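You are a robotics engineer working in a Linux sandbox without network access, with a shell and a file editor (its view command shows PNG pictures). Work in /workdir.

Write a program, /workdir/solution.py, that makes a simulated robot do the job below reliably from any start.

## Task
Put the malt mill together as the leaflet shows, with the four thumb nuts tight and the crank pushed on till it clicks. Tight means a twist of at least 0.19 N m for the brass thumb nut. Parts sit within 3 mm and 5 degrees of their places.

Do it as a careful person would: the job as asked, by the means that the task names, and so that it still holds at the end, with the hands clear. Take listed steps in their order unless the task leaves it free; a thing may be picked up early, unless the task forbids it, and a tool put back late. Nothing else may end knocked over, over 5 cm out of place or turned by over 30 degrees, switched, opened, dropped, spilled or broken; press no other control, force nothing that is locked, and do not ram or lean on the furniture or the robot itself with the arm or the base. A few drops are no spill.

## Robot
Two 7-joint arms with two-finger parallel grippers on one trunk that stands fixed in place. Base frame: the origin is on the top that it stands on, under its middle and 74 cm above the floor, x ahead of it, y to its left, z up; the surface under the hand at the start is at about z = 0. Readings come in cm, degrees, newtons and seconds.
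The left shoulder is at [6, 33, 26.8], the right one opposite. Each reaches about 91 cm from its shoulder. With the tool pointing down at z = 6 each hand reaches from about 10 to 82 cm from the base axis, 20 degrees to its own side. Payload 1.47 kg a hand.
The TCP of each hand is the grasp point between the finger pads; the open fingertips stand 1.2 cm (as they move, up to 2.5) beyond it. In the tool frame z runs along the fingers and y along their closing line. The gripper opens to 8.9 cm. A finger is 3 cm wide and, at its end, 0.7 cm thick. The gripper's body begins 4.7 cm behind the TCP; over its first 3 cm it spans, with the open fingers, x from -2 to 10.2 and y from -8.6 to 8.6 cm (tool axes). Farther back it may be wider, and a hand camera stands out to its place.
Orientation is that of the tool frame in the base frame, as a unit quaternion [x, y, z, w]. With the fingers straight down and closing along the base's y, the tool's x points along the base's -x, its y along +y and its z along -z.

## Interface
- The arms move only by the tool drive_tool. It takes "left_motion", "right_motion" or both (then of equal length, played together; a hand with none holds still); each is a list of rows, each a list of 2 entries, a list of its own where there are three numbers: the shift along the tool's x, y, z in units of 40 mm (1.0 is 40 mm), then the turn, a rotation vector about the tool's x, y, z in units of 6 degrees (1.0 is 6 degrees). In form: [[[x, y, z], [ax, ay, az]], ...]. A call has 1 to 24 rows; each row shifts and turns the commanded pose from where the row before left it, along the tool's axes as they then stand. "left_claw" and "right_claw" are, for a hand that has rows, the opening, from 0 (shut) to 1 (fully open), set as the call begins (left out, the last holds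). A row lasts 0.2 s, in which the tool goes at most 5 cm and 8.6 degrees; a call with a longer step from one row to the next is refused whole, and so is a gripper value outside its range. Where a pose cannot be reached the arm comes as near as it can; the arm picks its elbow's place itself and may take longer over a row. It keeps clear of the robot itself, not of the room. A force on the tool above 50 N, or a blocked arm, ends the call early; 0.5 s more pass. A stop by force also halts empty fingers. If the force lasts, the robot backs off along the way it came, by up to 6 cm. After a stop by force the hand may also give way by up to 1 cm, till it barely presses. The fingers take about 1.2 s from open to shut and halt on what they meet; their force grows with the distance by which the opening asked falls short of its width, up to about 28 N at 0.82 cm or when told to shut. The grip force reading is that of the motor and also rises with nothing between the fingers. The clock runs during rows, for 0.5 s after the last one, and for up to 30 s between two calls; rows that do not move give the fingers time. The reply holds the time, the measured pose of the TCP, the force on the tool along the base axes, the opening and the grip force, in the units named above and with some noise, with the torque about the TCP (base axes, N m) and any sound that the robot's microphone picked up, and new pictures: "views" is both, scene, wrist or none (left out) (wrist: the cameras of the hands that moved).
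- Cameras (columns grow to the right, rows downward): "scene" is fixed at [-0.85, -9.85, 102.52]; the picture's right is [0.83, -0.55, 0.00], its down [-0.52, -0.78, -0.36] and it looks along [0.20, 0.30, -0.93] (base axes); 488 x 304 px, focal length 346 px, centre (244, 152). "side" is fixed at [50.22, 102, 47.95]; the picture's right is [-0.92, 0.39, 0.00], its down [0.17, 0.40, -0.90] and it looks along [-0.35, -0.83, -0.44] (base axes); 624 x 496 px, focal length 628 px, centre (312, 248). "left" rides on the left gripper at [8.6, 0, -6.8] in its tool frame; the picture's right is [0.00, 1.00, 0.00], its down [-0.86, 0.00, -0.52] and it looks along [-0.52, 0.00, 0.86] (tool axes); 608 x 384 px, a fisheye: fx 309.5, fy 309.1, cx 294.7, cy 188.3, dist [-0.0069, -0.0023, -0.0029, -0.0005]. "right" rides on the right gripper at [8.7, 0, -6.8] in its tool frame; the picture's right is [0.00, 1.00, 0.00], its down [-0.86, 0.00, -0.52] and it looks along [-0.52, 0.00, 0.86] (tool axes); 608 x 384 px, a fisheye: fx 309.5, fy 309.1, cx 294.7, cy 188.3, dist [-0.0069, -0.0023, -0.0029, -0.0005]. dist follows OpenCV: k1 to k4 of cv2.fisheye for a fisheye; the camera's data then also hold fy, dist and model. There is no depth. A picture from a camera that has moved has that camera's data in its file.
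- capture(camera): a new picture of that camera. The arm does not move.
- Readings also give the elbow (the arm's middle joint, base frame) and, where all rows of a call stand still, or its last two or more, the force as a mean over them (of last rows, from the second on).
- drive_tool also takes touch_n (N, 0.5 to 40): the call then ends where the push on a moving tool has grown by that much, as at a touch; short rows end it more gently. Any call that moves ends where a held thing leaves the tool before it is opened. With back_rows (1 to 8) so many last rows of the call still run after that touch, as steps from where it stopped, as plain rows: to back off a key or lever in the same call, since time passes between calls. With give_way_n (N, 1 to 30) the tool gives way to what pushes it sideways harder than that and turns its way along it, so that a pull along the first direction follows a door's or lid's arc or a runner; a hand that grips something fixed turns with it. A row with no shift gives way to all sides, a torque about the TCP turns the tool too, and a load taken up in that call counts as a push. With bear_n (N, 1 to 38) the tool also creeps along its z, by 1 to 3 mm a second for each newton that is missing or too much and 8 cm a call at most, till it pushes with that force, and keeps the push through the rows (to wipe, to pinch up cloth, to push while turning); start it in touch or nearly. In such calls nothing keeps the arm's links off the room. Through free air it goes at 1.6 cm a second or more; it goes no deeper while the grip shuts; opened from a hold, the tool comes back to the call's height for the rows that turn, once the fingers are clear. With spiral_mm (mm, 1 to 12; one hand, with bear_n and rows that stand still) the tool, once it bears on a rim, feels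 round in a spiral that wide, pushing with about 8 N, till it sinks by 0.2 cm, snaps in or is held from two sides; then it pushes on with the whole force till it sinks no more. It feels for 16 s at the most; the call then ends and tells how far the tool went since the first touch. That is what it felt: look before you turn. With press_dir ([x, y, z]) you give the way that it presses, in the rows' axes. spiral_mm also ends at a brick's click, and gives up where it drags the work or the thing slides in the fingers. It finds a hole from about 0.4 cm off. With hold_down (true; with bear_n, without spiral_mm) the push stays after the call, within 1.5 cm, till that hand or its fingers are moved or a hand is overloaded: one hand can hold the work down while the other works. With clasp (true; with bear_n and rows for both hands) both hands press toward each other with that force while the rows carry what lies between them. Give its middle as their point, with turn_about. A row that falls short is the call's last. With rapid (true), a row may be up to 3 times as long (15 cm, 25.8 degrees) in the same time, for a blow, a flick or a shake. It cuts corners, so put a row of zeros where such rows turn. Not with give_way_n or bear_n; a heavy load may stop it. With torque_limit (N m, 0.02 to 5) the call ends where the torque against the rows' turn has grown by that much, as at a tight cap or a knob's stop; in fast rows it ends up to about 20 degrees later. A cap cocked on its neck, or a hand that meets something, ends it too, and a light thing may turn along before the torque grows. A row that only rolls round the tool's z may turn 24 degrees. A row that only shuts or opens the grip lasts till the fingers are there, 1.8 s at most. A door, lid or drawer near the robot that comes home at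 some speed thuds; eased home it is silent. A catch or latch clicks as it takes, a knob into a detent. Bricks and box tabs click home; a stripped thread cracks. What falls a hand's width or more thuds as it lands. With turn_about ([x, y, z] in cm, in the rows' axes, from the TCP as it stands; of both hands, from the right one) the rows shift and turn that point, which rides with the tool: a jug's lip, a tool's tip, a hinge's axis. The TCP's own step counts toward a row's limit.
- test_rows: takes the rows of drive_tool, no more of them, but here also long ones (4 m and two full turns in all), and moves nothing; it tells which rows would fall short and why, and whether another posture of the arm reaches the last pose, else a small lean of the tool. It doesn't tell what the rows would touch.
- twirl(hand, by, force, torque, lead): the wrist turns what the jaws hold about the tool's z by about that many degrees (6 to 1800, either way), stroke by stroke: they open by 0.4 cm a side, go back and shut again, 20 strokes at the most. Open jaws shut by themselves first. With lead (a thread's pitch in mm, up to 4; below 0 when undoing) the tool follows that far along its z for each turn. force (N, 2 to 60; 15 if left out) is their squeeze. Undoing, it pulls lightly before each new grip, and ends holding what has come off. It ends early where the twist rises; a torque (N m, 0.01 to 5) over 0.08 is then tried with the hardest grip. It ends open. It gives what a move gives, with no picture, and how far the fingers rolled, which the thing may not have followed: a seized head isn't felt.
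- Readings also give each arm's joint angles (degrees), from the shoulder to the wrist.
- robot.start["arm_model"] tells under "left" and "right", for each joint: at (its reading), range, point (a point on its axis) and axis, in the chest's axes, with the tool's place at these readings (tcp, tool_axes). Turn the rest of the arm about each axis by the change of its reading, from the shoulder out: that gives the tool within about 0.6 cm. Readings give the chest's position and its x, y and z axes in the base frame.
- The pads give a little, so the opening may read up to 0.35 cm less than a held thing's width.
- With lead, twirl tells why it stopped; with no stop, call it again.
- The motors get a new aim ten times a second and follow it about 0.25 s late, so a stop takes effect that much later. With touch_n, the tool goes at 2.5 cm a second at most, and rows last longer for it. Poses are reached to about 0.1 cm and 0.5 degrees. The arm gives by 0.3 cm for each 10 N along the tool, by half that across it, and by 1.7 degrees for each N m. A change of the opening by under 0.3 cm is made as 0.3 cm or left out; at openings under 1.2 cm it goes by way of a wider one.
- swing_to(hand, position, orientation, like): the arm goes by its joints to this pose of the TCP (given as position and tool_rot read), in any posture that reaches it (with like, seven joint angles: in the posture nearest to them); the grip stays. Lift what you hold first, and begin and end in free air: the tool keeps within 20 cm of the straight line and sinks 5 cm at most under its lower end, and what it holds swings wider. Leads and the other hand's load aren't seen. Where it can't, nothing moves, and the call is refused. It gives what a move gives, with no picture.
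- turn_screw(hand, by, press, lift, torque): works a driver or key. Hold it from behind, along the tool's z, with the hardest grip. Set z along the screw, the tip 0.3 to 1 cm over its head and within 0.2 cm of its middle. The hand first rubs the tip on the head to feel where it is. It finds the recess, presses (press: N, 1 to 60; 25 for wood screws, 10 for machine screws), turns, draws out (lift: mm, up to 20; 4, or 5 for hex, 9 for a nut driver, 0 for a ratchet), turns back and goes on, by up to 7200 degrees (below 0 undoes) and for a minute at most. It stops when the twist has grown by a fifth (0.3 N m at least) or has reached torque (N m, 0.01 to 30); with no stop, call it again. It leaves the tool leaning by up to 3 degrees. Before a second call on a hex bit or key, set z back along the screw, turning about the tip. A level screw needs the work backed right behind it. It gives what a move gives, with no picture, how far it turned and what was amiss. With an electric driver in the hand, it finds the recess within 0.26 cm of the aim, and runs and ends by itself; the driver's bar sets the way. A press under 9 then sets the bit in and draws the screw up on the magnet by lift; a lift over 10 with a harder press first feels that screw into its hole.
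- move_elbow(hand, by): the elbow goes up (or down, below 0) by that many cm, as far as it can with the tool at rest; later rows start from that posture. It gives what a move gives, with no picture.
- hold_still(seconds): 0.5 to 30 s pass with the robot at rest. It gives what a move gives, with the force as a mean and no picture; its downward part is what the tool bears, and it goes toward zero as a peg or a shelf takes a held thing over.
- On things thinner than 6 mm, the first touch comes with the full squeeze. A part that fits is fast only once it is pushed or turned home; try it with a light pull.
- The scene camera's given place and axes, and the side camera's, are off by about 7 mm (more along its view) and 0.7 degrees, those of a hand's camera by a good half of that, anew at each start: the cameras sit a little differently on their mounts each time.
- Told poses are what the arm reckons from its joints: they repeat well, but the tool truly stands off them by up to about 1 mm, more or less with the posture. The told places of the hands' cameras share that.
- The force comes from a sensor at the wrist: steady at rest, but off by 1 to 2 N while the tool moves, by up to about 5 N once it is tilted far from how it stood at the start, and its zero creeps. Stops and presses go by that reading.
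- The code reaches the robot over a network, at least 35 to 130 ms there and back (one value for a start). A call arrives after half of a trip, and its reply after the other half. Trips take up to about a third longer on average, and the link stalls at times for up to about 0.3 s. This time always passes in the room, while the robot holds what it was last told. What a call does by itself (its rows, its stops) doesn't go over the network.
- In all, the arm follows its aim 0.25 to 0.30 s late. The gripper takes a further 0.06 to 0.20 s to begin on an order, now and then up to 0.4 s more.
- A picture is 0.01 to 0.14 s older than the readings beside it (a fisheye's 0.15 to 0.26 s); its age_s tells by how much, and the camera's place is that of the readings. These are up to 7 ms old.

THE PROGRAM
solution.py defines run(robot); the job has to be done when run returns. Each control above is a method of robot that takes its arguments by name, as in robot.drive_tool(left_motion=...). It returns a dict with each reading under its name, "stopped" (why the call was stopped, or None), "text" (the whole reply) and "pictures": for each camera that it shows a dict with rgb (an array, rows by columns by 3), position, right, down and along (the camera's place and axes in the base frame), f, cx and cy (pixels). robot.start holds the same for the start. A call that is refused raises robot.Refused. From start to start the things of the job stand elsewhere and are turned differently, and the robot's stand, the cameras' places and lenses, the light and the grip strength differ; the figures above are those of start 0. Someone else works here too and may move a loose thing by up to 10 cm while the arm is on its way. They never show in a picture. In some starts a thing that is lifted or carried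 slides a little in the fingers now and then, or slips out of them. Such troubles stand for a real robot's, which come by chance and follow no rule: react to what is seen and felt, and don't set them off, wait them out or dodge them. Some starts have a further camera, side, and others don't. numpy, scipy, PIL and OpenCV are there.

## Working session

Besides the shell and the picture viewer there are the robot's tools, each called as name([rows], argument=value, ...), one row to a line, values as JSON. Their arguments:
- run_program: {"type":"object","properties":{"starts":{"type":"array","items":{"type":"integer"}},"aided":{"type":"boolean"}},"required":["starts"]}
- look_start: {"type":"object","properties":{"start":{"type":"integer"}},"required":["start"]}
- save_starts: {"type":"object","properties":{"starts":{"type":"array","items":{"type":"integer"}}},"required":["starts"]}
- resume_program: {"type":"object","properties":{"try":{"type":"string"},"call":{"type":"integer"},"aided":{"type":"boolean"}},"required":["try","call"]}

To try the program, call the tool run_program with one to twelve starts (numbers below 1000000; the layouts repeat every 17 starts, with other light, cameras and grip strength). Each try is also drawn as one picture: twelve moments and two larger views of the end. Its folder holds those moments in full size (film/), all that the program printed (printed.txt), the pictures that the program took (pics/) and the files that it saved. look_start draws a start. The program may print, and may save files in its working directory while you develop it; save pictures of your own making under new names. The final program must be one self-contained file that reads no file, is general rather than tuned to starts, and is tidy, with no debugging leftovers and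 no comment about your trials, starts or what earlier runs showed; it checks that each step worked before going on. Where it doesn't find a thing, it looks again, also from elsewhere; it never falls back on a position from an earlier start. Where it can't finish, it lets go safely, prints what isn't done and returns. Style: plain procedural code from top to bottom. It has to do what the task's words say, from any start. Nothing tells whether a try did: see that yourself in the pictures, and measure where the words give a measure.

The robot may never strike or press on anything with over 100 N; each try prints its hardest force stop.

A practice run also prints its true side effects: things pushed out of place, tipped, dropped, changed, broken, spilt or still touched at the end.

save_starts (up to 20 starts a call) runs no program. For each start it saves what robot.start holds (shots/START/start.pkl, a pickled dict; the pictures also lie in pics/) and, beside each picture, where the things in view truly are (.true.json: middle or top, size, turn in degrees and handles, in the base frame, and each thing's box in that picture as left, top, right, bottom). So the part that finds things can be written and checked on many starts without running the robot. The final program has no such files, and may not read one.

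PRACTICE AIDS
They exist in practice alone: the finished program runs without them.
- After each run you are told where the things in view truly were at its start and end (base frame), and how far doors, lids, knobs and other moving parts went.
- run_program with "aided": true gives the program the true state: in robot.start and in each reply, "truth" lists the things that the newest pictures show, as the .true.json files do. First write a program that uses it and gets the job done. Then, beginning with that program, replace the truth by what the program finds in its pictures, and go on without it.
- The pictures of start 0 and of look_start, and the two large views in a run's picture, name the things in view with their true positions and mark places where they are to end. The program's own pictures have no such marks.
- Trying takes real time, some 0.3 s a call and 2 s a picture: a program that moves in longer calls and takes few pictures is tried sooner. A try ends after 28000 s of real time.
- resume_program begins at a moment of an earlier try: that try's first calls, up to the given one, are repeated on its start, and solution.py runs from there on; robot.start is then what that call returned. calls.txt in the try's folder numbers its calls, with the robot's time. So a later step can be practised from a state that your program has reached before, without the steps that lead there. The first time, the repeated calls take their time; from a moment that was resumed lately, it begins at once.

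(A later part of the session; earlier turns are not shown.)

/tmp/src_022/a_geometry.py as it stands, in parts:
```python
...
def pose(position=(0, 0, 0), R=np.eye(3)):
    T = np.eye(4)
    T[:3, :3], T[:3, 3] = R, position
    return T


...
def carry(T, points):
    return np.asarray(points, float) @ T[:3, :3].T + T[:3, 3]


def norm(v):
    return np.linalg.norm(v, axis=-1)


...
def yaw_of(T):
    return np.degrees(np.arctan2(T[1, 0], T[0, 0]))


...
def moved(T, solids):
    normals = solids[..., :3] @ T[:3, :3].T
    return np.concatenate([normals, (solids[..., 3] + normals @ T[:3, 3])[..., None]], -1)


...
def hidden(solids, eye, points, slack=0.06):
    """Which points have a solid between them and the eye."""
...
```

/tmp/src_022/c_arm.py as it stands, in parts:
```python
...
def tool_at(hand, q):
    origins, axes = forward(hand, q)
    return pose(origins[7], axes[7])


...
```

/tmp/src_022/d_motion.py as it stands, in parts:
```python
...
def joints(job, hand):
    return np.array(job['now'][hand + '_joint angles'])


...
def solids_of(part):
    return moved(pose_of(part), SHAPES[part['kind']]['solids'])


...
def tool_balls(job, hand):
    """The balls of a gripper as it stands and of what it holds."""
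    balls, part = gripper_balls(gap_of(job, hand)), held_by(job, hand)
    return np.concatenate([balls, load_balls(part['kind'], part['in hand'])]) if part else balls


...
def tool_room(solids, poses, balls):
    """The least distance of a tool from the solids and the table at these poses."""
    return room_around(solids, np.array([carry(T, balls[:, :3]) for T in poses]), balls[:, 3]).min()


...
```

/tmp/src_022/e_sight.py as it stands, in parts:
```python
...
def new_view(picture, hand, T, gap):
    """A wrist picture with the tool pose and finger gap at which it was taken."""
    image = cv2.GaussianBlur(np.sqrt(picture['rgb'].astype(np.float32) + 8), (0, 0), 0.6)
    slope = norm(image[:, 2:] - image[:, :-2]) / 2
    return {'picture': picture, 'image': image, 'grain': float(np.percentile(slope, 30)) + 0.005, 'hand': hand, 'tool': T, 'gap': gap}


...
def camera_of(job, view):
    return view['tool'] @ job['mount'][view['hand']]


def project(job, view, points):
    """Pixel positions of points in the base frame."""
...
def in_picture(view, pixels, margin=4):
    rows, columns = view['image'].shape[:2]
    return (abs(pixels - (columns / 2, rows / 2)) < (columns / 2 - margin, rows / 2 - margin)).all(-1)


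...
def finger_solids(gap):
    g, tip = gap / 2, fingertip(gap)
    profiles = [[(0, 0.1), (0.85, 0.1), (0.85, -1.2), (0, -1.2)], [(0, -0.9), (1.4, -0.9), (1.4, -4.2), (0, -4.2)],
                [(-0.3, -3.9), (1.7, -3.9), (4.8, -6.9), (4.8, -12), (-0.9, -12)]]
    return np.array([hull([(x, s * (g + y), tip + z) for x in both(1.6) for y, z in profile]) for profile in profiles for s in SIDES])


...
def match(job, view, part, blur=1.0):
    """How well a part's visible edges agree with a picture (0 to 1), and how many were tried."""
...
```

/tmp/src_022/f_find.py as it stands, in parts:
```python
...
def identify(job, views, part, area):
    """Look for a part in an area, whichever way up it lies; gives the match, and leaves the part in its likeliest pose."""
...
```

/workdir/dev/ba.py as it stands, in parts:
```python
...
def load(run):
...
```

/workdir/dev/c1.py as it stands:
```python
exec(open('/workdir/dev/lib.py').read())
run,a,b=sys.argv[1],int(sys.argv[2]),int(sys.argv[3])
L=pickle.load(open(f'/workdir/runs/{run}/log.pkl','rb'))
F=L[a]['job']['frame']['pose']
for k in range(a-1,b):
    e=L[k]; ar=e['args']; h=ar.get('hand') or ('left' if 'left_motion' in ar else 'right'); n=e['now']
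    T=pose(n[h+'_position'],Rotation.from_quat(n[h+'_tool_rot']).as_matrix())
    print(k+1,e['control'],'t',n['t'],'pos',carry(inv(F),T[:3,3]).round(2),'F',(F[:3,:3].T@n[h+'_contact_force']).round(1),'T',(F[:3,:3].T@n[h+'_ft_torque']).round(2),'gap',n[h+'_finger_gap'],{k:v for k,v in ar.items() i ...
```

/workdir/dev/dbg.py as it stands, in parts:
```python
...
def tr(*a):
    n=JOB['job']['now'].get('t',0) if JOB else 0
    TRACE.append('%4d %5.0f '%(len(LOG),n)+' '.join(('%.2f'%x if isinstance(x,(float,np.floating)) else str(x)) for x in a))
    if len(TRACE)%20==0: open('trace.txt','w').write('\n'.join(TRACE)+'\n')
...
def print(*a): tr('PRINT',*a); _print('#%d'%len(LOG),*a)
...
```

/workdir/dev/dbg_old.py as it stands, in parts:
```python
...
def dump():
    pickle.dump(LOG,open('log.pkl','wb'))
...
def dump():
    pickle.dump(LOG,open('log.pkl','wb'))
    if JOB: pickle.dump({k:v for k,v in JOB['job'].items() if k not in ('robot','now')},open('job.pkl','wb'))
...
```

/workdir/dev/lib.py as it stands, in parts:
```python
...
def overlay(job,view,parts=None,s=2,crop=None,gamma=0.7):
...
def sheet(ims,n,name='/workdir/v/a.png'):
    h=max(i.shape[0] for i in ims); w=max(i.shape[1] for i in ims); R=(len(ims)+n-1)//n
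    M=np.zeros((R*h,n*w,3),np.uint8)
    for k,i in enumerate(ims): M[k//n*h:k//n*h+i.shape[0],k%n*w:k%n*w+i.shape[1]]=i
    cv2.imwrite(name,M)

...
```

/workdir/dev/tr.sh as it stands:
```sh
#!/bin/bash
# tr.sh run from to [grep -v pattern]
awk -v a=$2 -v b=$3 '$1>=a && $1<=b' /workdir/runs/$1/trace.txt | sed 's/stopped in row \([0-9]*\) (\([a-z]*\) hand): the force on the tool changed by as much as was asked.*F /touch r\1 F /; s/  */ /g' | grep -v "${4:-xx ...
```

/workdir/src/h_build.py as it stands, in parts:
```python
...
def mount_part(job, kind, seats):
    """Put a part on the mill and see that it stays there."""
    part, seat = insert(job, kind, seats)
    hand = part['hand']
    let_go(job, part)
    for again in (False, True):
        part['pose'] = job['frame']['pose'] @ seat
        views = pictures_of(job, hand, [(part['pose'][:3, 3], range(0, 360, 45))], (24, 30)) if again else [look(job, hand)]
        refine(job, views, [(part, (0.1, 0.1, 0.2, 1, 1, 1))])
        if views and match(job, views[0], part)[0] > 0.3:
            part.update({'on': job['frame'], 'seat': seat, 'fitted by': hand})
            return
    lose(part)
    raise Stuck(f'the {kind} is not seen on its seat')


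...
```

```bash
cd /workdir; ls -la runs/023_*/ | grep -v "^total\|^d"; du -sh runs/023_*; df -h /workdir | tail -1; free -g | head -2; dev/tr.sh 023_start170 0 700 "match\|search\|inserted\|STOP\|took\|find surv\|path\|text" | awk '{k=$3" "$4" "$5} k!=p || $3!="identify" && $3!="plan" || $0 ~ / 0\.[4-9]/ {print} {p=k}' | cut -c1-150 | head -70
```

```text
runs/023_start170/:
-rw-r--r--  1 agent agent     123870 Jan  1  1970 calls.txt
-rw-r--r--  1 agent agent    1622316 Jan  1  1970 film.png
-rw-r--r--  1 agent agent 1143449592 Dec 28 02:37 log.pkl
-rw-r--r--  1 agent agent       3531 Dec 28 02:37 printed.txt
-rw-r--r--  1 agent agent      99175 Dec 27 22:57 solution.py
-rw-r--r--  1 agent agent     658935 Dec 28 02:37 trace.txt

runs/023_start171/:
-rw-r--r--  1 agent agent   66731 Jan  1  1970 calls.txt
-rw-r--r--  1 agent agent 1491682 Jan  1  1970 film.png
-rw-r--r--  1 agent agent     823 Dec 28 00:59 printed.txt
-rw-r--r--  1 agent agent   99175 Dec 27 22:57 solution.py
-rw-r--r--  1 agent agent  346859 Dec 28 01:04 trace.txt

runs/023_start174/:
-rw-r--r--  1 agent agent      99774 Jan  1  1970 calls.txt
-rw-r--r--  1 agent agent    1550428 Jan  1  1970 film.png
-rw-r--r--  1 agent agent 1020552696 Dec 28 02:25 log.pkl
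-rw-r--r--  1 agent agent       1560 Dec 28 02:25 printed.txt
-rw-r--r--  1 agent agent      99175 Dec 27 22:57 solution.py
-rw-r--r--  1 agent agent     338448 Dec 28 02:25 trace.txt

runs/023_start179/:
-rw-r--r--  1 agent agent     80797 Jan  1  1970 calls.txt
-rw-r--r--  1 agent agent   1508975 Jan  1  1970 film.png
-rw-r--r--  1 agent agent 717018325 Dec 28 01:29 log.pkl
-rw-r--r--  1 agent agent      1453 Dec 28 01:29 printed.txt
-rw-r--r--  1 agent agent     99175 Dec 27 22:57 solution.py
-rw-r--r--  1 agent agent    406547 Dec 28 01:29 trace.txt
1.5G	runs/023_start170
269M	runs/023_start171
1.4G	runs/023_start174
977M	runs/023_start179
/dev/vda        252G  7.6G   74G  10% /
               total        used        free      shared  buff/cache   available
Mem:               3           0           3           0           0           3
 0 0 STEP survey 
 25 49 belief frame 0.71
 25 49 label -9.22
 25 49 mount [-0.02 0.01 0.68 -0.14 -0.19 0.02] [ 0.16 0.27 0.06 -0.18 0.28 0.22] mat end 61.75
 25 49 STEP set_up_frame 
 25 49 work place [29. 15.] -60 9.0s
 25 49 plan plan_relocation frame [33.19 16.61] ('right', 9, 'pitch 0', array([29., 15.])) 0.4s
 51 112 STEP mount_part block
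 51 112 plan plan_from block [17.82 45.46] ('left', 30, 'pitch 30', array([25.9, 20.2])) 0.4s
 51 112 plan plan_from block [20.55 33.41] ('left', 28, 'pitch 30', array([25.9, 20.2])) 0.4s
 57 124 PRINT Mishap: the block is not where it was
 61 131 identify 1 overturned block 0.90 [20.6 33.42 2.13] -146 1.8s
 65 139 identify 2 block 0.85 [20.54 33.4 0.01] 124 4.7s
 65 139 plan plan_from block [17.82 45.46] ('left', 26, 'pitch 30', array([25.9, 20.2])) 0.4s
 65 139 plan plan_from block [20.54 33.4 ] ('left', 28, 'pitch 30', array([25.9, 20.2])) 0.6s
 70 152 PRINT Mishap: the fingers cannot get round the block
 72 154 plan plan_from block [17.86 45.44] ('left', 32, 'pitch 30', array([25.9, 20.2])) 0.5s
 72 154 plan plan_from block [20.54 33.4 ] ('left', 34, 'pitch 30', array([25.9, 20.2])) 0.6s
 77 159 PRINT Mishap: the fingers cannot get round the block
 79 162 plan plan_from block [17.86 45.47] ('left', 35, 'pitch 30', array([25.9, 20.2])) 0.5s
 79 162 plan plan_from block [20.54 33.4 ] ('left', 35, 'pitch 30', array([25.9, 20.2])) 0.6s
 84 169 PRINT Mishap: the fingers cannot get round the block
 86 171 plan plan_from block [17.85 45.45] ('left', 39, 'pitch 15', array([25.9, 20.2])) 0.5s
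 86 171 plan plan_from block [20.54 33.4 ] ('left', 35, 'pitch 30', array([25.9, 20.2])) 0.6s
 97 188 DROP block [23.5 35.38 10.32]
 99 190 PRINT Mishap: forced drop
 104 198 identify 1 overturned block 0.90 [23.33 35.42 2.11] -144 1.7s
 108 207 identify 2 block 0.87 [23.29 35.41 -0.01] 126 3.4s
 108 207 plan plan_from block [17.85 45.45] ('left', 34, 'pitch 15', array([25.9, 20.2])) 0.4s
 108 207 plan plan_from block [23.29 35.41] ('left', 26, 'pitch 30', array([25.9, 20.2])) 0.4s
 117 224 PRINT Mishap: the block has slipped out of the fingers
 117 224 PRINT FAILED STEP mount_part ('block',)
 117 224 STEP mount_part block
 117 224 plan plan_from block [17.85 45.45] ('left', 33, 'pitch 15', array([31.9, 9.8])) 0.4s
 121 231 PRINT Mishap: the block is not where it was
 126 239 identify 1 block 0.85 [23.82 35.81 -0.01] 126 2.2s
 130 248 identify 2 block 0.82 [23.82 35.87 -0.08] -55 4.4s
 130 248 identify 1 overturned block 0.46 [19.39 49.64 2.1 ] 129 2.1s
 134 264 identify 2 block 0.58 [17.85 45.32 0.06] 85 2.4s
 134 264 plan plan_from block [23.82 35.87] ('left', 25, 'pitch 15', array([31.9, 9.8])) 0.3s
 134 264 plan plan_from block [17.85 45.32] ('left', 25, 'pitch 30', array([31.9, 9.8])) 0.4s
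 144 279 DROP block [25.37 36.92 9.22]
 146 282 PRINT Mishap: forced drop
 151 290 identify 1 block on its side 0.88 [26.65 36.3 0.86] 83 1.6s
 155 299 identify 2 block on its side 0.85 [26.62 36.28 0.76] 83 3.3s
 155 299 plan plan_from block [17.85 45.32] ('left', 25, 'pitch 30', array([31.9, 9.8])) 0.3s
 161 310 PRINT Mishap: the fingers cannot get round the block
 163 313 plan plan_from block [17.88 45.34] ('left', 28, 'pitch 15', array([31.9, 9.8])) 0.4s
 170 321 PRINT Mishap: the fingers cannot get round the block
 172 323 plan plan_from block [17.87 45.35] ('left', 30, 'pitch 30', array([31.9, 9.8])) 0.5s
 177 328 PRINT Mishap: the fingers cannot get round the block
 179 330 plan plan_from block [17.83 45.33] ('left', 32, 'pitch 30', array([31.9, 9.8])) 0.4s
 186 338 PRINT Mishap: the fingers cannot get round the block
 186 338 PRINT FAILED STEP mount_part ('block',)
 186 338 STEP mount_part idler
 186 338 plan plan_from idler [ 28.89 -10.68] ('right', 12, 'pitch 0', array([30.3, 15.8])) 0.2s
 199 359 DROP idler [ 54.45 -14.8 39.51]
 201 362 PRINT Mishap: forced drop
 204 367 identify 1 idler 0.73 [ 58.42 -14.9 1.37] 70 0.7s
 210 380 identify 2 idler 0.70 [ 58.45 -14.83 1.49] 70 1.6s
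 210 380 plan plan_from idler [ 58.45 -14.83] ('right', 26, 'pitch 0', array([30.3, 15.8])) 0.1s
 233 415 STEP mount_part drive
 233 415 plan plan_from drive [22.04 -9.32] ('left', 19, 'pitch 0', array([27.4, 14.3])) 0.2s
 246 435 DROP drive [22.58 -9.19 11.06]
 248 438 PRINT Mishap: forced drop
 256 454 identify 1 drive 0 [22.99 -9.23 1.5 ] -101 0.7s
 261 466 identify 1 drive 0 [22.99 -9.23 1.5 ] -101 0.8s
 265 474 identify 1 drive 0 [22.99 -9.23 1.5 ] -101 0.8s
 269 484 identify 1 drive 0.19 [ 25.13 -22.72 1.57] 146 0.8s
 274 497 identify 1 drive 0 [22.99 -9.23 1.5 ] -101 0.6s
```

```bash
cd /workdir && cat > dev/split.py <<'E'
# split a big log into a light log (no pictures) and one file per picture
import pickle,sys,os
for run in sys.argv[1:]:
    d='/workdir/runs/'+run; L=pickle.load(open(d+'/log.pkl','rb')); os.makedirs(d+'/views',exist_ok=True)
    for k,e in enumerate(L):
        if e['reply'].get('pictures'):
            pickle.dump(e['reply']['pictures'],open(f'{d}/views/{k+1}.pkl','wb')); e['has']=list(e['reply']['pictures'])
        e['reply']['pictures']={}
    pickle.dump(L,open(d+'/light.pkl','wb')); del L; os.remove(d+'/log.pkl')
E
python3 dev/split.py 023_start170; python3 dev/split.py 023_start174; python3 dev/split.py 023_start179; ls -la runs/023_*/light.pkl
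cat >> dev/lib.py <<'E'

_LIGHT={}
def light(run):
    if run not in _LIGHT: _LIGHT[run]=pickle.load(open(f'/workdir/runs/{run}/light.pkl','rb'))
    return _LIGHT[run]
def view_at(run,n):
    e=light(run)[n-1]; h,p=next(iter(pickle.load(open(f'/workdir/runs/{run}/views/{n}.pkl','rb')).items())); r=e['now']
    v=new_view(p,h,pose(r[h+'_position'],Rotation.from_quat(r[h+'_tool_rot']).as_matrix()),r[h+'_finger_gap']); v['n']=n; return v
def shots(run,a,b): return [k+1 for k,e in enumerate(light(run)) if e.get('has') and a<=k+1<=b]
def job_at(run,n):
    import copy
    e=light(run)[n-1]; j=copy.deepcopy(e['job']); j['now']=e['now']; return j
E
sed -i "s#runs/{run}/log.pkl','rb'))#runs/{run}/'+('light.pkl' if glob.glob(f'/workdir/runs/{run}/light.pkl') else 'log.pkl'),'rb'))#" dev/c1.py
dev/tr.sh 023_start170 0 117 "identify" | cut -c1-190
```

```text
-rw-r--r-- 1 agent agent 106171011 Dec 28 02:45 runs/023_start170/light.pkl
-rw-r--r-- 1 agent agent  80692834 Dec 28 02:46 runs/023_start174/light.pkl
-rw-r--r-- 1 agent agent  68720011 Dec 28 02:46 runs/023_start179/light.pkl
 0 0 STEP survey 
 25 49 belief frame 0.71
 25 49 find survey leaflet [49.45 22.04]
 25 49 find survey hopper [40.36 54.47]
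 25 49 find survey drive [22.08 -9.32]
 25 49 find survey idler [ 28.92 -10.68]
 25 49 find survey cradle [ 25.35 -10.06]
 25 49 find survey crank [39.78 1.9 ]
 25 49 find survey block [17.8 45.43] [20.53 33.4 ]
 25 49 find survey bar [36.24 33.76] [35.97 38.46]
 25 49 find survey nut [16.87 7.29] [ 9.85 16.74] [ 5.64 10.75] [ 5.83 -7.91]
 25 49 label -9.22
 25 49 mount [-0.02 0.01 0.68 -0.14 -0.19 0.02] [ 0.16 0.27 0.06 -0.18 0.28 0.22] mat end 61.75
 25 49 STEP set_up_frame 
 25 49 work place [29. 15.] -60 9.0s
 25 49 plan plan_relocation frame [33.19 16.61] ('right', 9, 'pitch 0', array([29., 15.])) 0.4s
 29 83 match take frame 0.82 396 [33.11 16.64 0.09] 94.3
 32 86 match take frame 0.76 354 [33.1 16.64 0.11] 94.3
 34 89 took frame right 1.59 27.80
 51 112 match relocate frame 0.83 398 [28.9 15.04 0.06] -60.2
 51 112 STEP mount_part block
 51 112 plan plan_from block [17.82 45.46] ('left', 30, 'pitch 30', array([25.9, 20.2])) 0.4s
 51 112 plan plan_from block [20.55 33.41] ('left', 28, 'pitch 30', array([25.9, 20.2])) 0.4s
 57 124 match take block 0.09 192 [20.41 33.43 0.04] 123.8
 57 124 PRINT Mishap: the block is not where it was
 65 139 plan plan_from block [17.82 45.46] ('left', 26, 'pitch 30', array([25.9, 20.2])) 0.4s
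 65 139 plan plan_from block [20.54 33.4 ] ('left', 28, 'pitch 30', array([25.9, 20.2])) 0.6s
 68 150 match take block 0.64 181 [17.86 45.44 0.02] -95.1
 70 152 STOP touch r2 F [-0.3, 0.3, 0.9] T [-0.02, -0.02, 0.06]
 70 152 PRINT Mishap: the fingers cannot get round the block
 72 154 plan plan_from block [17.86 45.44] ('left', 32, 'pitch 30', array([25.9, 20.2])) 0.5s
 72 154 plan plan_from block [20.54 33.4 ] ('left', 34, 'pitch 30', array([25.9, 20.2])) 0.6s
 75 158 match take block 0.72 223 [17.86 45.47 -0.02] -95.0
 77 159 STOP touch r2 F [0.1, 0.3, 0.6] T [-0.07, -0.02, 0.04]
 77 159 PRINT Mishap: the fingers cannot get round the block
 79 162 plan plan_from block [17.86 45.47] ('left', 35, 'pitch 30', array([25.9, 20.2])) 0.5s
 79 162 plan plan_from block [20.54 33.4 ] ('left', 35, 'pitch 30', array([25.9, 20.2])) 0.6s
 82 166 match take block 0.73 181 [17.85 45.45 -0.07] -95.0
 84 169 STOP touch r10 F [0.0, 0.7, 0.8] T [-0.07, 0.01, 0.07]
 84 169 PRINT Mishap: the fingers cannot get round the block
 86 171 plan plan_from block [17.85 45.45] ('left', 39, 'pitch 15', array([25.9, 20.2])) 0.5s
 86 171 plan plan_from block [20.54 33.4 ] ('left', 35, 'pitch 30', array([25.9, 20.2])) 0.6s
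 90 179 match take block 0.82 192 [20.61 33.41 0.01] 123.9
 93 182 match take block 0.79 149 [20.56 33.37 -0.01] 123.9
 95 185 took block left 1.59 28.10
 97 188 DROP block [23.5 35.38 10.32]
 98 189 text: heard: thud
 99 190 PRINT Mishap: forced drop
 108 207 plan plan_from block [17.85 45.45] ('left', 34, 'pitch 15', array([25.9, 20.2])) 0.4s
 108 207 plan plan_from block [23.29 35.41] ('left', 26, 'pitch 30', array([25.9, 20.2])) 0.4s
 111 217 match take block 0.84 182 [23.3 35.43 -0.02] -54.0
 114 220 match take block 0.86 178 [23.31 35.45 -0.01] -53.9
 116 223 took block left 1.59 27.60
 117 224 STOP stopped in row 4 (left hand): the held thing left the tool; the commanded pose is now the measured one F [-0.2, 0.7, -0.1] T [-0.11, 0.0, 0.05]
 117 224 PRINT Mishap: the block has slipped out of the fingers
 117 224 PRINT FAILED STEP mount_part ('block',)
 117 224 STEP mount_part block
 117 224 plan plan_from block [17.85 45.45] ('left', 33, 'pitch 15', array([31.9, 9.8])) 0.4s
```

```bash
cd /workdir && cat > dev/c2.py <<'E'
exec(open('/workdir/dev/lib.py').read())
run,a,b=sys.argv[1],int(sys.argv[2]),int(sys.argv[3])
np.set_printoptions(precision=1)
for k in range(a,b+1):
    e=light(run)[k-1]; ar=e['args']; h=ar.get('hand') or ('left' if 'left_motion' in ar else 'right'); n=e['now']
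    print(k,e['control'][:5],h[0],n['t'],np.array(n[h+'_position']),'q',np.round(n[h+'_joint angles']).astype(int),'F',n[h+'_contact_force'],'g',n[h+'_finger_gap'],len(ar.get(h+'_motion',[])),*[f'{k}={v}' for k,v in ar.items() if 'motion' not in k and k not in('like','position','orientation','hand')],(e['reply']['stopped'] or '')[:60])
E
python3 dev/c2.py 023_start170 53 58;  python3 dev/c2.py 023_start170 66 85;  python3 dev/c2.py 023_start170 119 121; python3 dev/c2.py 023_start170 157 162
cat > /tmp/v.py <<'E'
exec(open('/workdir/dev/lib.py').read())
R='023_start170'; ims=[]
for n in (57,68,121,90):
    v=view_at(R,n); j=job_at(R,n); print(n,v['picture'].get('age_s'))
    ims.append(overlay(j,v,[p for p in j['parts'] if p['name']=='block'],s=1))
sheet(ims,2)
E
python3 /tmp/v.py
```

```text
53 swing r 118.0 [ 44.7 -22.8  33.5] q [ 15 -15   0 115   0  80  -1] F [-0.2, -0.1, -0.2] g 2.68 0 
54 drive l 119.6 [21.  73.7 32.5] q [-129   -9   55  105    7   85    1] F [0.1, 0.2, 0.0] g 2.68 1 left_claw=0.30405405405405406 
55 swing l 120.6 [21.  73.7 38.5] q [-127   -6   54   94    4   94    3] F [-0.3, -0.1, -0.5] g 2.68 0 
56 swing l 122.8 [24.5 36.1  9.4] q [-49 -20  31 158  17  70   2] F [0.3, 0.8, 0.3] g 2.68 0 
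57 drive l 123.6 [24.5 36.1  9.4] q [-49 -20  31 158  17  70   2] F [0.1, 0.4, 0.1] g 2.68 1 views=wrist 
58 drive l 124.6 [24.5 36.1  9.4] q [-49 -20  31 158  17  70   2] F [0.3, 0.6, 0.0] g 3.76 1 left_claw=0.42567567567567566 
66 drive l 145.9 [25.6 33.4 18.9] q [ -1 -48   0 160   0  78  -1] F [0.3, 0.3, 0.0] g 2.68 1 left_claw=0.30405405405405406 
67 swing l 149.6 [22.6 45.   9.5] q [-56 -20  35 158  -4  65 152] F [-0.2, -0.9, 4.2] g 2.68 0 
68 drive l 150.4 [22.6 45.   9.5] q [-56 -20  35 158  -4  65 152] F [-0.2, -0.9, 3.8] g 2.64 1 views=wrist 
69 test_ l 150.4 [22.6 45.   9.5] q [-56 -20  35 158  -4  65 152] F [-0.2, -0.9, 3.8] g 2.64 4 
70 drive l 151.5 [22.6 45.   9.5] q [-56 -20  35 158  -4  64 152] F [-0.3, 0.3, 0.9] g 2.68 10 touch_n=6 stopped in row 2 (left hand): the force on the tool changed 
71 drive l 152.7 [22.6 45.   9.5] q [-56 -20  34 158  -4  65 152] F [0.1, 0.1, 0.5] g 3.76 1 left_claw=0.42567567567567566 
72 drive l 154.1 [26.1 44.7 15.6] q [-54 -22  34 148  -2  77 151] F [0.1, 0.2, -0.2] g 3.76 4 
73 drive l 156.2 [26.1 44.7 15.6] q [-54 -22  34 148  -2  77 151] F [0.0, 0.5, -0.2] g 2.68 1 left_claw=0.30405405405405406 
74 swing l 157.3 [25.5 45.  10.1] q [-73 -23  55 154   3  65 149] F [-4.1, -2.9, 24.3] g 2.72 0 
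75 drive l 158.1 [25.5 45.  10.1] q [-73 -23  55 154   4  64 149] F [-3.9, -2.6, 23.2] g 2.72 1 views=wrist 
76 test_ l 158.1 [25.5 45.  10.1] q [-73 -23  55 154   4  64 149] F [-3.9, -2.6, 23.2] g 2.72 4 
77 drive l 159.3 [25.4 45.  10. ] q [-72 -24  55 155   4  64 149] F [0.1, 0.3, 0.6] g 2.68 11 touch_n=6 stopped in row 2 (left hand): the force on the tool changed 
78 drive l 160.4 [25.4 45.  10. ] q [-72 -24  55 154   4  64 149] F [-0.1, 0.2, -0.1] g 3.76 1 left_claw=0.42567567567567566 
79 drive l 161.8 [28.8 44.4 16.2] q [-71 -26  52 144   4  77 148] F [0.3, 0.1, -0.3] g 3.76 4 
80 drive l 164.1 [28.8 44.4 16.1] q [-71 -26  52 144   4  77 148] F [0.2, 0.3, -0.3] g 2.68 1 left_claw=0.30405405405405406 
81 swing l 165.1 [22.6 45.1  9.3] q [-62 -21  41 158  -1  64 150] F [0.0, 0.2, 0.0] g 2.68 0 
82 drive l 165.9 [22.6 45.1  9.3] q [-62 -21  41 158  -1  64 150] F [-0.1, 0.3, -0.2] g 2.68 1 views=wrist 
83 test_ l 165.9 [22.6 45.1  9.3] q [-62 -21  41 158  -1  64 150] F [-0.1, 0.3, -0.2] g 2.68 4 
84 drive l 168.7 [20.7 45.3  6. ] q [-64 -17  42 163  -4  56 152] F [0.0, 0.7, 0.8] g 2.68 10 touch_n=6 stopped in row 10 (left hand): the force on the tool changed
85 drive l 169.9 [20.6 45.2  6. ] q [-64 -18  42 163  -4  56 152] F [0.2, 0.3, -0.1] g 3.8 1 left_claw=0.42567567567567566 
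119 swing l 227.2 [27.  38.2 15.3] q [  37  -35  -55  149  -14   81 -145] F [-0.2, 0.7, -0.1] g 2.68 0 
120 swing l 230.2 [20.3 45.2  9.9] q [-25 -38  -8 171 -15  61 -27] F [0.0, 0.4, -0.2] g 2.68 0 
121 drive l 231.0 [20.3 45.2  9.9] q [-25 -38  -8 171 -15  61 -27] F [0.2, 0.2, -0.4] g 2.68 1 views=wrist 
157 swing l 304.7 [30.6 36.5 24.7] q [ -4 -37  -2 145  -2  82  -5] F [0.0, -0.3, 0.0] g 2.68 0 
158 swing l 308.5 [23.3 45.6 10.2] q [-48 -19  25 157  -6  66 152] F [5.2, -0.6, 16.9] g 2.81 0 
159 drive l 309.2 [23.2 45.6 10.2] q [-48 -19  25 157  -6  66 152] F [5.2, -0.5, 17.2] g 2.81 1 views=wrist 
160 test_ l 309.2 [23.2 45.6 10.2] q [-48 -19  25 157  -6  66 152] F [5.2, -0.5, 17.2] g 2.81 5 
161 drive l 310.3 [23.2 45.7 10.2] q [-48 -19  25 157  -7  65 153] F [0.0, 0.1, 0.3] g 2.68 12 touch_n=6 stopped in row 2 (left hand): the force on the tool changed 
162 drive l 311.4 [23.2 45.7 10.2] q [-48 -19  25 157  -7  65 153] F [-0.1, 0.4, -0.2] g 3.8 1 left_claw=0.42567567567567566 
57 0.19
68 0.193
121 0.204
90 0.198
```

View /workdir/v/a.png

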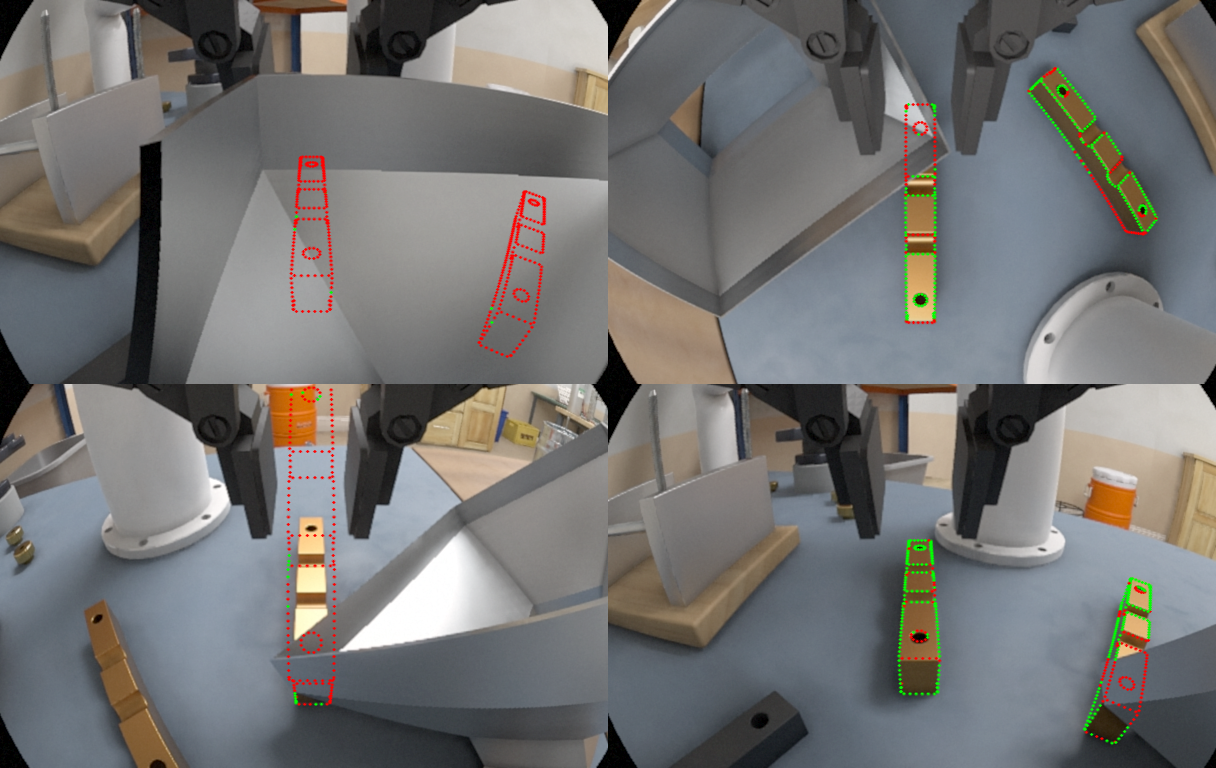

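```bash
cd /workdir && cat > /tmp/v.py <<'E'
exec(open('/workdir/dev/lib.py').read())
R='023_start170'; ims=[]
for n in shots(R,20,70):
    v=view_at(R,n); j=job_at(R,n); hp=[p for p in j['parts'] if p['name']=='hopper'][0]
    if hp.get('lost'): continue
    m=match(j,v,hp); P=hp['pose']
    hp['lost']=True; s=identify(j,[v],hp,np.array([[15,30],[50,65.]]))
    print(n,v['hand'],'t',j['now']['t'],'old match %.2f %d'%m,'-> %.2f'%s,hp['kind'],hp['pose'][:3,3],'%.0f'%yaw_of(hp['pose']))
j=job_at(R,55); q0=joints(j,'left'); q1=np.array(light(R)[55]['args']['like']); hp=[p for p in j['parts'] if p['name']=='hopper'][0]
print(hp['pose'][:3,3],yaw_of(hp['pose']))
for f in np.linspace(0,1,11):
    q=q0+(q1-q0)*f; T=tool_at('left',q); print('%.1f'%f,T[:3,3],'cam',carry(T,(8.9,0,-8.4)),'%.1f'%tool_room(solids_of(hp),[T],tool_balls(j,'left')))
E
python3 /tmp/v.py; sed -n 50,58p runs/023_start170/calls.txt | cut -c1-200
```

```text
29 right t 83.2 old match 0.63 228 -> 0.00 hopper [40.372 54.458  0.078] 32
32 right t 86.4 old match 0.54 61 -> 0.00 hopper [40.372 54.458  0.078] 32
51 right t 112.4 old match 0.00 0 -> 0.15 hopper [23.815 29.392 -0.087] 10
57 left t 123.6 old match 0.00 0 -> 0.48 hopper [30.752 46.862  0.001] 131
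61 left t 130.7 old match 0.11 254 -> 0.73 hopper [33.15  48.299  0.094] -148
63 left t 136.7 old match 0.12 576 -> 0.77 hopper [33.103 48.393 -0.122] -148
65 left t 139.1 old match 0.04 77 -> 0.75 hopper [32.896 48.245 -0.107] 33
68 left t 150.4 old match 0.00 0 -> 0.23 hopper on end [27.796 48.942  6.928] 157
[40.372 54.458  0.078] 32.30123755749716
0.0 [20.991 73.693 38.489] cam [23.285 82.976 46.127] 25.8
0.1 [24.747 70.7   35.034] cam [27.958 80.11  42.169] 22.3
0.2 [27.796 67.168 31.659] cam [31.91  76.595 38.29 ] 18.9
0.3 [30.078 63.24  28.387] cam [35.069 72.585 34.515] 15.6
0.4 [31.561 59.061 25.233] cam [37.393 68.23  30.861] 12.4
0.5 [32.234 54.771 22.211] cam [38.866 63.683 27.346] 9.4
0.6 [32.11  50.507 19.333] cam [39.495 59.087 23.981] 6.5
0.7 [31.221 46.395 16.607] cam [39.309 54.578 20.776] 3.7
0.8 [29.613 42.553 14.04 ] cam [38.351 50.281 17.739] 4.7
0.9 [27.35  39.087 11.637] cam [36.684 46.309 14.876] 2.7
1.0 [24.503 36.093  9.403] cam [34.379 42.761 12.191] 0.7
50 111.6 s drive_tool
51 112.4 s drive_tool
52 116.2 s swing_to
53 118.0 s swing_to
54 119.6 s drive_tool
55 120.6 s swing_to
56 122.8 s swing_to
57 123.6 s drive_tool
58 124.6 s drive_tool
```

```bash
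cd /workdir && cat > dev/dr.sh <<'E'
#!/bin/bash
dev/tr.sh $1 $2 $3 "xxxx" | awk '/DROP|PRINT|took/ || (/identify/ && $4==2) || (/STOP/ && !/touch r/)' | sed 's/PRINT Mishap://; s/identify 2/id/; s/overturned/ov./; s/on its //; s/; the commanded pose.*//' | awk '{k=$0; sub(/^ *[0-9]+ [0-9]+ /,"",k)} k!=p {print} {p=k}' | grep -v "forced drop" | cut -c1-100
E
chmod +x dev/dr.sh; echo 171; dev/dr.sh 023_start171 50 2900 | awk '!/ id / || $0 ~ / 0\.[5-9][0-9] /' | head -90
```

```text
171
 60 130 took block left 1.61 28.10
 62 132 DROP block [43.23 29.9 10.15]
 74 150 id block 0.84 [43.39 30.13 -0. ] 171 3.2s
 82 164 took block left 1.61 27.50
 103 198 took block right 1.61 28.10
 105 200 DROP block [ 9.39 12.69 9.59]
 116 220 id block 0.83 [ 9.43 12.76 0.02] 147 3.4s
 124 237 took block right 1.61 28.00
 144 269 took idler right 2.90 27.60
 146 273 DROP idler [22.55 -0.19 25.92]
 155 286 id idler 0.72 [30.34 -0.32 1.72] -13 1.2s
 163 297 took idler right 2.90 28.10
 183 327 took drive right 2.97 27.70
 185 329 DROP drive [19.2 0.81 15.67]
 251 495  no drive is in sight
 353 767 STOP stopped (right hand): the arm was blocked
 373 819  no drive is in sight
 495 1146 PRINT FAILED STEP mount_part ('drive',)
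 504 1158 took bar left 1.61 27.70
 507 1162 DROP bar [36.55 3.91 20.73]
 520 1208 id bar 0.72 [35.92 4.56 -0.02] 77 9.0s
 586 1375 took bar left 1.61 27.60
 595 1396 STOP stopped in row 1 (left hand): it sank and bears again, or is held from two sides
 612 1419 took bar left 1.61 27.70
 614 1421 DROP bar [48.58 35.27 16.49]
 702 1702 id bar side 0.60 [47.91 60.15 0.57] -0 5.7s
 710 1719 took hopper left 0.28 24.90
 727 1735  the bar cannot be taken where it lies
 760 1850 id bar side 0.69 [47.54 40.29 0.66] 107 6.6s
 811 1972 took bar side left 1.61 27.90
 915 2275 id bar on end 0.52 [44.44 54. 6.25] 8 5.2s
 926 2317 STOP stopped (left hand): the held thing left the tool
 938 2342  the bar on end is not where it was
1022 2600 id bar 0.78 [45.06 54.44 -0.01] -38 4.3s
1036 2626 took bar left 1.61 27.80
1045 2643 STOP stopped in row 1 (left hand): it sank and bears again, or is held from two sides
1061 2666 took nut left 2.48 28.10
1063 2669 DROP nut [43.67 16.06 12.11]
1183 2920 took nut left 2.59 27.90
1185 2923 DROP nut [30.3 36.03 7.81]
1201 2958 id tipped nut 0.35 [19.46 0.94 0.46] -168 0.4s
1254 3070 id nut 0.79 [30.35 36.05 -0.02] 0 0.5s
1326 3224 took nut left 2.59 28.40
1336 3241 STOP stopped in row 1 (left hand): it sank and bears again, or is held from two sides
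1349 3259 took nut left 2.59 28.10
1378 3289 DROP nut [30.24 35.04 13.67]
1391 3312 id nut rim 0.33 [17.28 0.63 1.13] -163 0.5s
1424 3383 id nut rim 0.30 [17.2 0.64 1.41] -11 0.5s
1428 3388 id tipped nut 0.49 [14.79 0.98 0.35] -78 0.5s
1441 3418 id ov. nut 0.66 [26.54 30.88 1.66] 0 0.5s
1516 3588 took nut left 2.48 27.50
1546 3624 took nut right 2.55 28.00
1548 3626 DROP nut [16.8 9.72 10.46]
1591 3724 id nut rim 0.51 [23.83 -6.13 1.07] -175 0.5s
1607 3759 id nut rim 0.71 [22.68 10.13 1.24] 170 0.5s
1691 3944 took ov. nut left 2.52 28.10
1713 3988 id nut rim 0.50 [21.9 -5.49 1.5 ] 5 0.7s
1801 4195 id nut rim 0.66 [43.4 53.03 1.31] 91 0.4s
1829 4250 took nut rim right 2.59 28.10
1936 4473 id nut 0.79 [ 32.36 -24.93 -0.09] -0 0.5s
1973 4555 took nut right 2.52 27.70
1993 4615 took nut rim left 2.59 27.90
2010 4645 took nut rim left 2.59 27.50
2115 4877 id nut 0.77 [ 36.76 -28.05 0.01] -0 0.6s
2169 4996 took nut right 2.55 27.80
2181 5030  no nut is in sight
2303 5292  no nut is in sight
2421 5548  no nut is in sight
2539 5808  no nut is in sight
2646 6054  no nut is in sight
2664 6095 id tipped nut 0.41 [21.78 0.58 0.39] -170 0.4s
2753 6296  no nut is in sight
2753 6296 PRINT FAILED STEP mount_part ('nut',)
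2761 6306 took hopper left 0.28 25.20
2763 6308 DROP hopper [23.76 51.77 10.53]
2772 6326 id hopper side 0.77 [23.25 56.02 2.45] 87 8.9s
```

```bash
cd /workdir && for r in 174 179; do echo == $r; dev/dr.sh 023_start$r 50 4300 | awk '!/ id / || $0 ~ / 0\.[5-9][0-9] /' | grep -v "sank and\|no .* in sight\|not mounted\|took" | cut -c1-80; done
```

```text
== 174
 63 136 DROP block [ 7.45 18.3 18.79]
 74 160 id block side 0.81 [ 8.16 17.02 0.85] -21 3.8s
 85 181 DROP block [25.11 37.15 10.67]
 203 467 id block on end 0.83 [ 34.05 -29.47 6.26] -22 2.0s
 245 578 id block side 0.85 [33.93 40.11 1.62] 129 3.5s
 266 622 id block on end 0.82 [27.88 41.1 6.23] 40 5.2s
 288 666 id block 0.91 [ 38.48 -32.42 0.03] -21 3.9s
 336 754 id block 0.89 [ 44.53 -22.07 0.03] 85 3.6s
 369 806 DROP idler [25.89 -8.04 16.21]
 693 1604 PRINT FAILED STEP mount_part ('idler',)
 706 1623 DROP drive [21.42 1.8 17.65]
 717 1647 id drive 0.50 [24.96 -8.42 1.4 ] 100 1.9s
 721 1659 id idler 0.73 [24.88 -8.32 2.22] 100 1.9s
1021 2446 PRINT FAILED STEP mount_part ('drive',)
1033 2464 DROP bar [37.11 34.15 18.93]
1105 2681 id bar side 0.81 [36.85 34.15 0.81] -114 5.2s
1135 2747 DROP bar [43.3 11.58 6.88]
1256 3072 id bar side 0.50 [47.53 60.6 0.75] 2 4.4s
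1366 3383 id bar on end 0.84 [ 36.99 -24.9 6.18] 156 5.7s
1516 3800 id bar side 0.73 [48.18 8.26 0.78] 97 5.6s
1535 3852 id bar 0.76 [ 40.01 -28.07 0.04] -158 4.0s
1625 4047 id bar on end 0.33 [20.59 0.51 6.24] 9 6.3s
1677 4209 STOP stopped (right hand): the force on the tool passed its limit at 5
1677 4209  the right arm was stopped way
1705 4283 id bar on end 0.29 [22.17 0.77 6.21] -172 5.6s
1757 4445 id bar side 0.52 [ 46.73 -52.18 0.79] -91 1.5s
1776 4500 id bar side 0.51 [35.5 60.5 0.57] 0 3.3s
1914 4888 id bar 0 [22.92 0.77 6.14] -172 5.4s
1922 4911 id bar on end 0.32 [22.31 0.69 6.27] -167 6.1s
1982 5088 id bar on end 0.79 [ 32.61 -24.98 6.29] -36 3.9s
2039 5219 id bar 0 [22.9 0.85 6.16] -172 5.2s
2082 5335 id bar 0.83 [ 35.48 -24.93 -0.01] -171 4.6s
2151 5474 DROP nut [12.97 7.94 9.57]
2168 5505 id nut 0.86 [12.87 9.84 0.05] 1 0.5s
2264 5701 DROP nut [43.45 22.55 11.25]
2284 5740 id nut rim 0.50 [ 26.29 -12.17 1.23] 9 0.5s
2313 5798 id nut 0.77 [43.17 22.22 0.04] -0 0.5s
2385 5940 DROP nut [51.86 -4.07 13.01]
2400 5975 id nut rim 0.52 [ 26.3 -12.22 1.33] 10 0.5s
2534 6234 DROP nut [29.54 35.07 18.98]
2602 6377 id nut 0.86 [29.53 35.1 0.04] 0 0.5s
3067 7410 id nut rim 0.51 [ 26.19 -11.52 1.27] 13 0.5s
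3150 7595 PRINT FAILED STEP mount_part ('nut',)
3159 7607 DROP hopper [34.31 55.36 7.08]
3172 7643 STOP stopped (left hand): the force on the tool passed its limit at 50
3466 8553 STOP stopped in row 1 (right hand): the arm was blocked (upper arm on 
3682 9195 PRINT FAILED STEP mount_part ('hopper',)
3695 9216 DROP crank [33.19 -2.92 9.59]
3769 9449 id crank 0.69 [ 32.99 -11.03 1.24] -38 1.0s
3836 9577  the crank has slipped out of the fingers
4220 10847 id nut rim 0.51 [ 26.2 -11.61 1.2 ] 10 0.6s
4245 10918 PRINT FAILED STEP mount_crank ()
4248 10931 PRINT The mill is put together.
== 179
 63 131 DROP block [11.95 12.02 6.94]
 74 150 id block 0.73 [12.09 12.44 0.02] -58 3.0s
 105 199 DROP block [25.73 37.11 12.77]
 114 216 id ov. block 0.78 [25.62 37.12 2.33] 3 2.6s
 146 284 id block on end 0.75 [ 35.68 -28.66 6.24] 93 3.7s
 168 328 id block 0.77 [ 32.71 -26.25 0.01] -42 3.0s
 197 374 DROP idler [28.4 -9.89 9.13]
 208 392 id idler 0.59 [28.42 -9.6 2.09] 88 1.6s
 241 448 DROP drive [21.61 -5.51 21.26]
 489 1055 STOP stopped (right hand): the arm was blocked (upper arm on something
 580 1286 PRINT FAILED STEP mount_part ('drive',)
 589 1300 DROP bar [38.48 35.92 6.87]
 635 1444 STOP stopped (right hand): the arm was blocked
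 701 1615  the bar is not where it was
 772 1819 id bar 0.74 [38.49 35.93 0.04] -68 7.4s
 802 1897 DROP bar [40.2 36.5 6.87]
 881 2129 id bar 0.77 [40.25 36.6 -0.11] -67 5.8s
 926 2226  the bar cannot be taken where it lies
1013 2482  the bar cannot be taken where it lies
1091 2693  the bar cannot be taken where it lies
1166 2890  the bar cannot be taken where it lies
1257 3125  the bar cannot be taken where it lies
1351 3374  the bar cannot be taken where it lies
1351 3374 PRINT FAILED STEP mount_part ('bar',)
1714 4294 PRINT FAILED STEP press_bar ((6.0, 0),)
1726 4312 DROP nut [36.33 -9.61 14.66]
1745 4349 id ov. nut 0.75 [34.47 -7.43 1.63] -0 0.5s
1815 4511 DROP nut [36.69 -1.08 15.54]
1837 4555 id nut 0.79 [36.73 -1.23 -0.02] -1 0.6s
1930 4763 DROP nut [44.07 13.51 17.31]
2023 4969 id tipped nut 0.67 [44.14 35.23 0.72] 49 0.5s
2051 5022 DROP nut [31.62 -1.66 18.1 ]
2085 5092 id nut rim 0.64 [36.82 -0.96 1.19] 25 0.5s
2214 5369 id nut 0.78 [ 39.97 -12.84 -0.03] 0 0.5s
2330 5605 id nut 0.81 [ 38.93 -16.54 0.02] 1 0.5s
2438 5833 id nut 0.75 [ 41.62 -14.47 -0.02] 0 0.4s
2528 6014 DROP hopper [32.83 38.68 14.33]
2537 6033 id hopper side 0.78 [33.87 42.85 3.57] 73 9.9s
2602 6208  the hopper side is not between the fingers
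2614 6247 id hopper side 0.74 [34.19 42.26 3.7 ] 76 8.9s
2689 6442 id hopper 0.70 [30.86 48.33 0.15] -15 8.8s
2778 6636 DROP crank [45.23 -5.17 7.94]
2813 6704 id crank 0.70 [42.43 -8.35 1.19] -92 1.1s
2919 6886  the crank has not clicked home
3062 7144  the crank has not clicked home
3150 7335  the crank is not where it was
3184 7405 id crank 0.72 [ 42.3 -10.7 1.2] -89 1.0s
3296 7592  the crank has not clicked home
3442 7855  the crank has not clicked home
3442 7855 PRINT FAILED STEP mount_crank ()
3456 7880 PRINT The mill is put together.
```

```bash
cd /workdir && cat > /tmp/v.py <<'E'
exec(open('/workdir/dev/lib.py').read())
ims=[]
for R,a,P in (('023_start170',248,(22.9,-10.8,2.8)),('023_start174',371,(24.9,-8.4,2.2)),('023_start174',708,(21.2,1.6,2.3)),('023_start179',243,(21.3,-9.6,3.3)),('023_start174',2536,(65,-3.7,1)),('023_start174',3161,(36.6,60.5,5.5)),('023_start174',3836,(36.1,6.1,2.1)),('023_start179',926,(42.9,49.2,1))):
    best=[]
    for n in shots(R,a,a+70):
        v=view_at(R,n); j=job_at(R,n); c=project(j,v,np.array(P))
        if in_picture(v,c,40) and not hidden(moved(v['tool'],finger_solids(v['gap'])),camera_of(j,v)[:3,3],np.array([P]))[0]: best.append((norm(camera_of(j,v)[:3,3]-P),n,c,v))
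    if not best: print(R,a,'not seen'); continue
    d,n,c,v=min(best,key=lambda b:b[0]); print(R,a,n,'%.0f'%d)
    im=cv2.getRectSubPix(v['picture']['rgb'][...,::-1].copy(),(200,200),tuple(map(float,c))); im=cv2.resize((255*(im/255.)**.7).astype(np.uint8),None,fx=1.5,fy=1.5,interpolation=cv2.INTER_CUBIC); cv2.putText(im,f'{R[-3:]} {n}',(3,15),0,0.5,(0,0,255),1); ims.append(im)
sheet(ims,4)
E
python3 /tmp/v.py
```

```text
023_start170 248 256 32
023_start174 371 441 32
023_start174 708 717 20
023_start179 243 256 32
023_start174 2536 2595 42
023_start174 3161 3195 15
023_start174 3836 3877 18
023_start179 926 974 54
```

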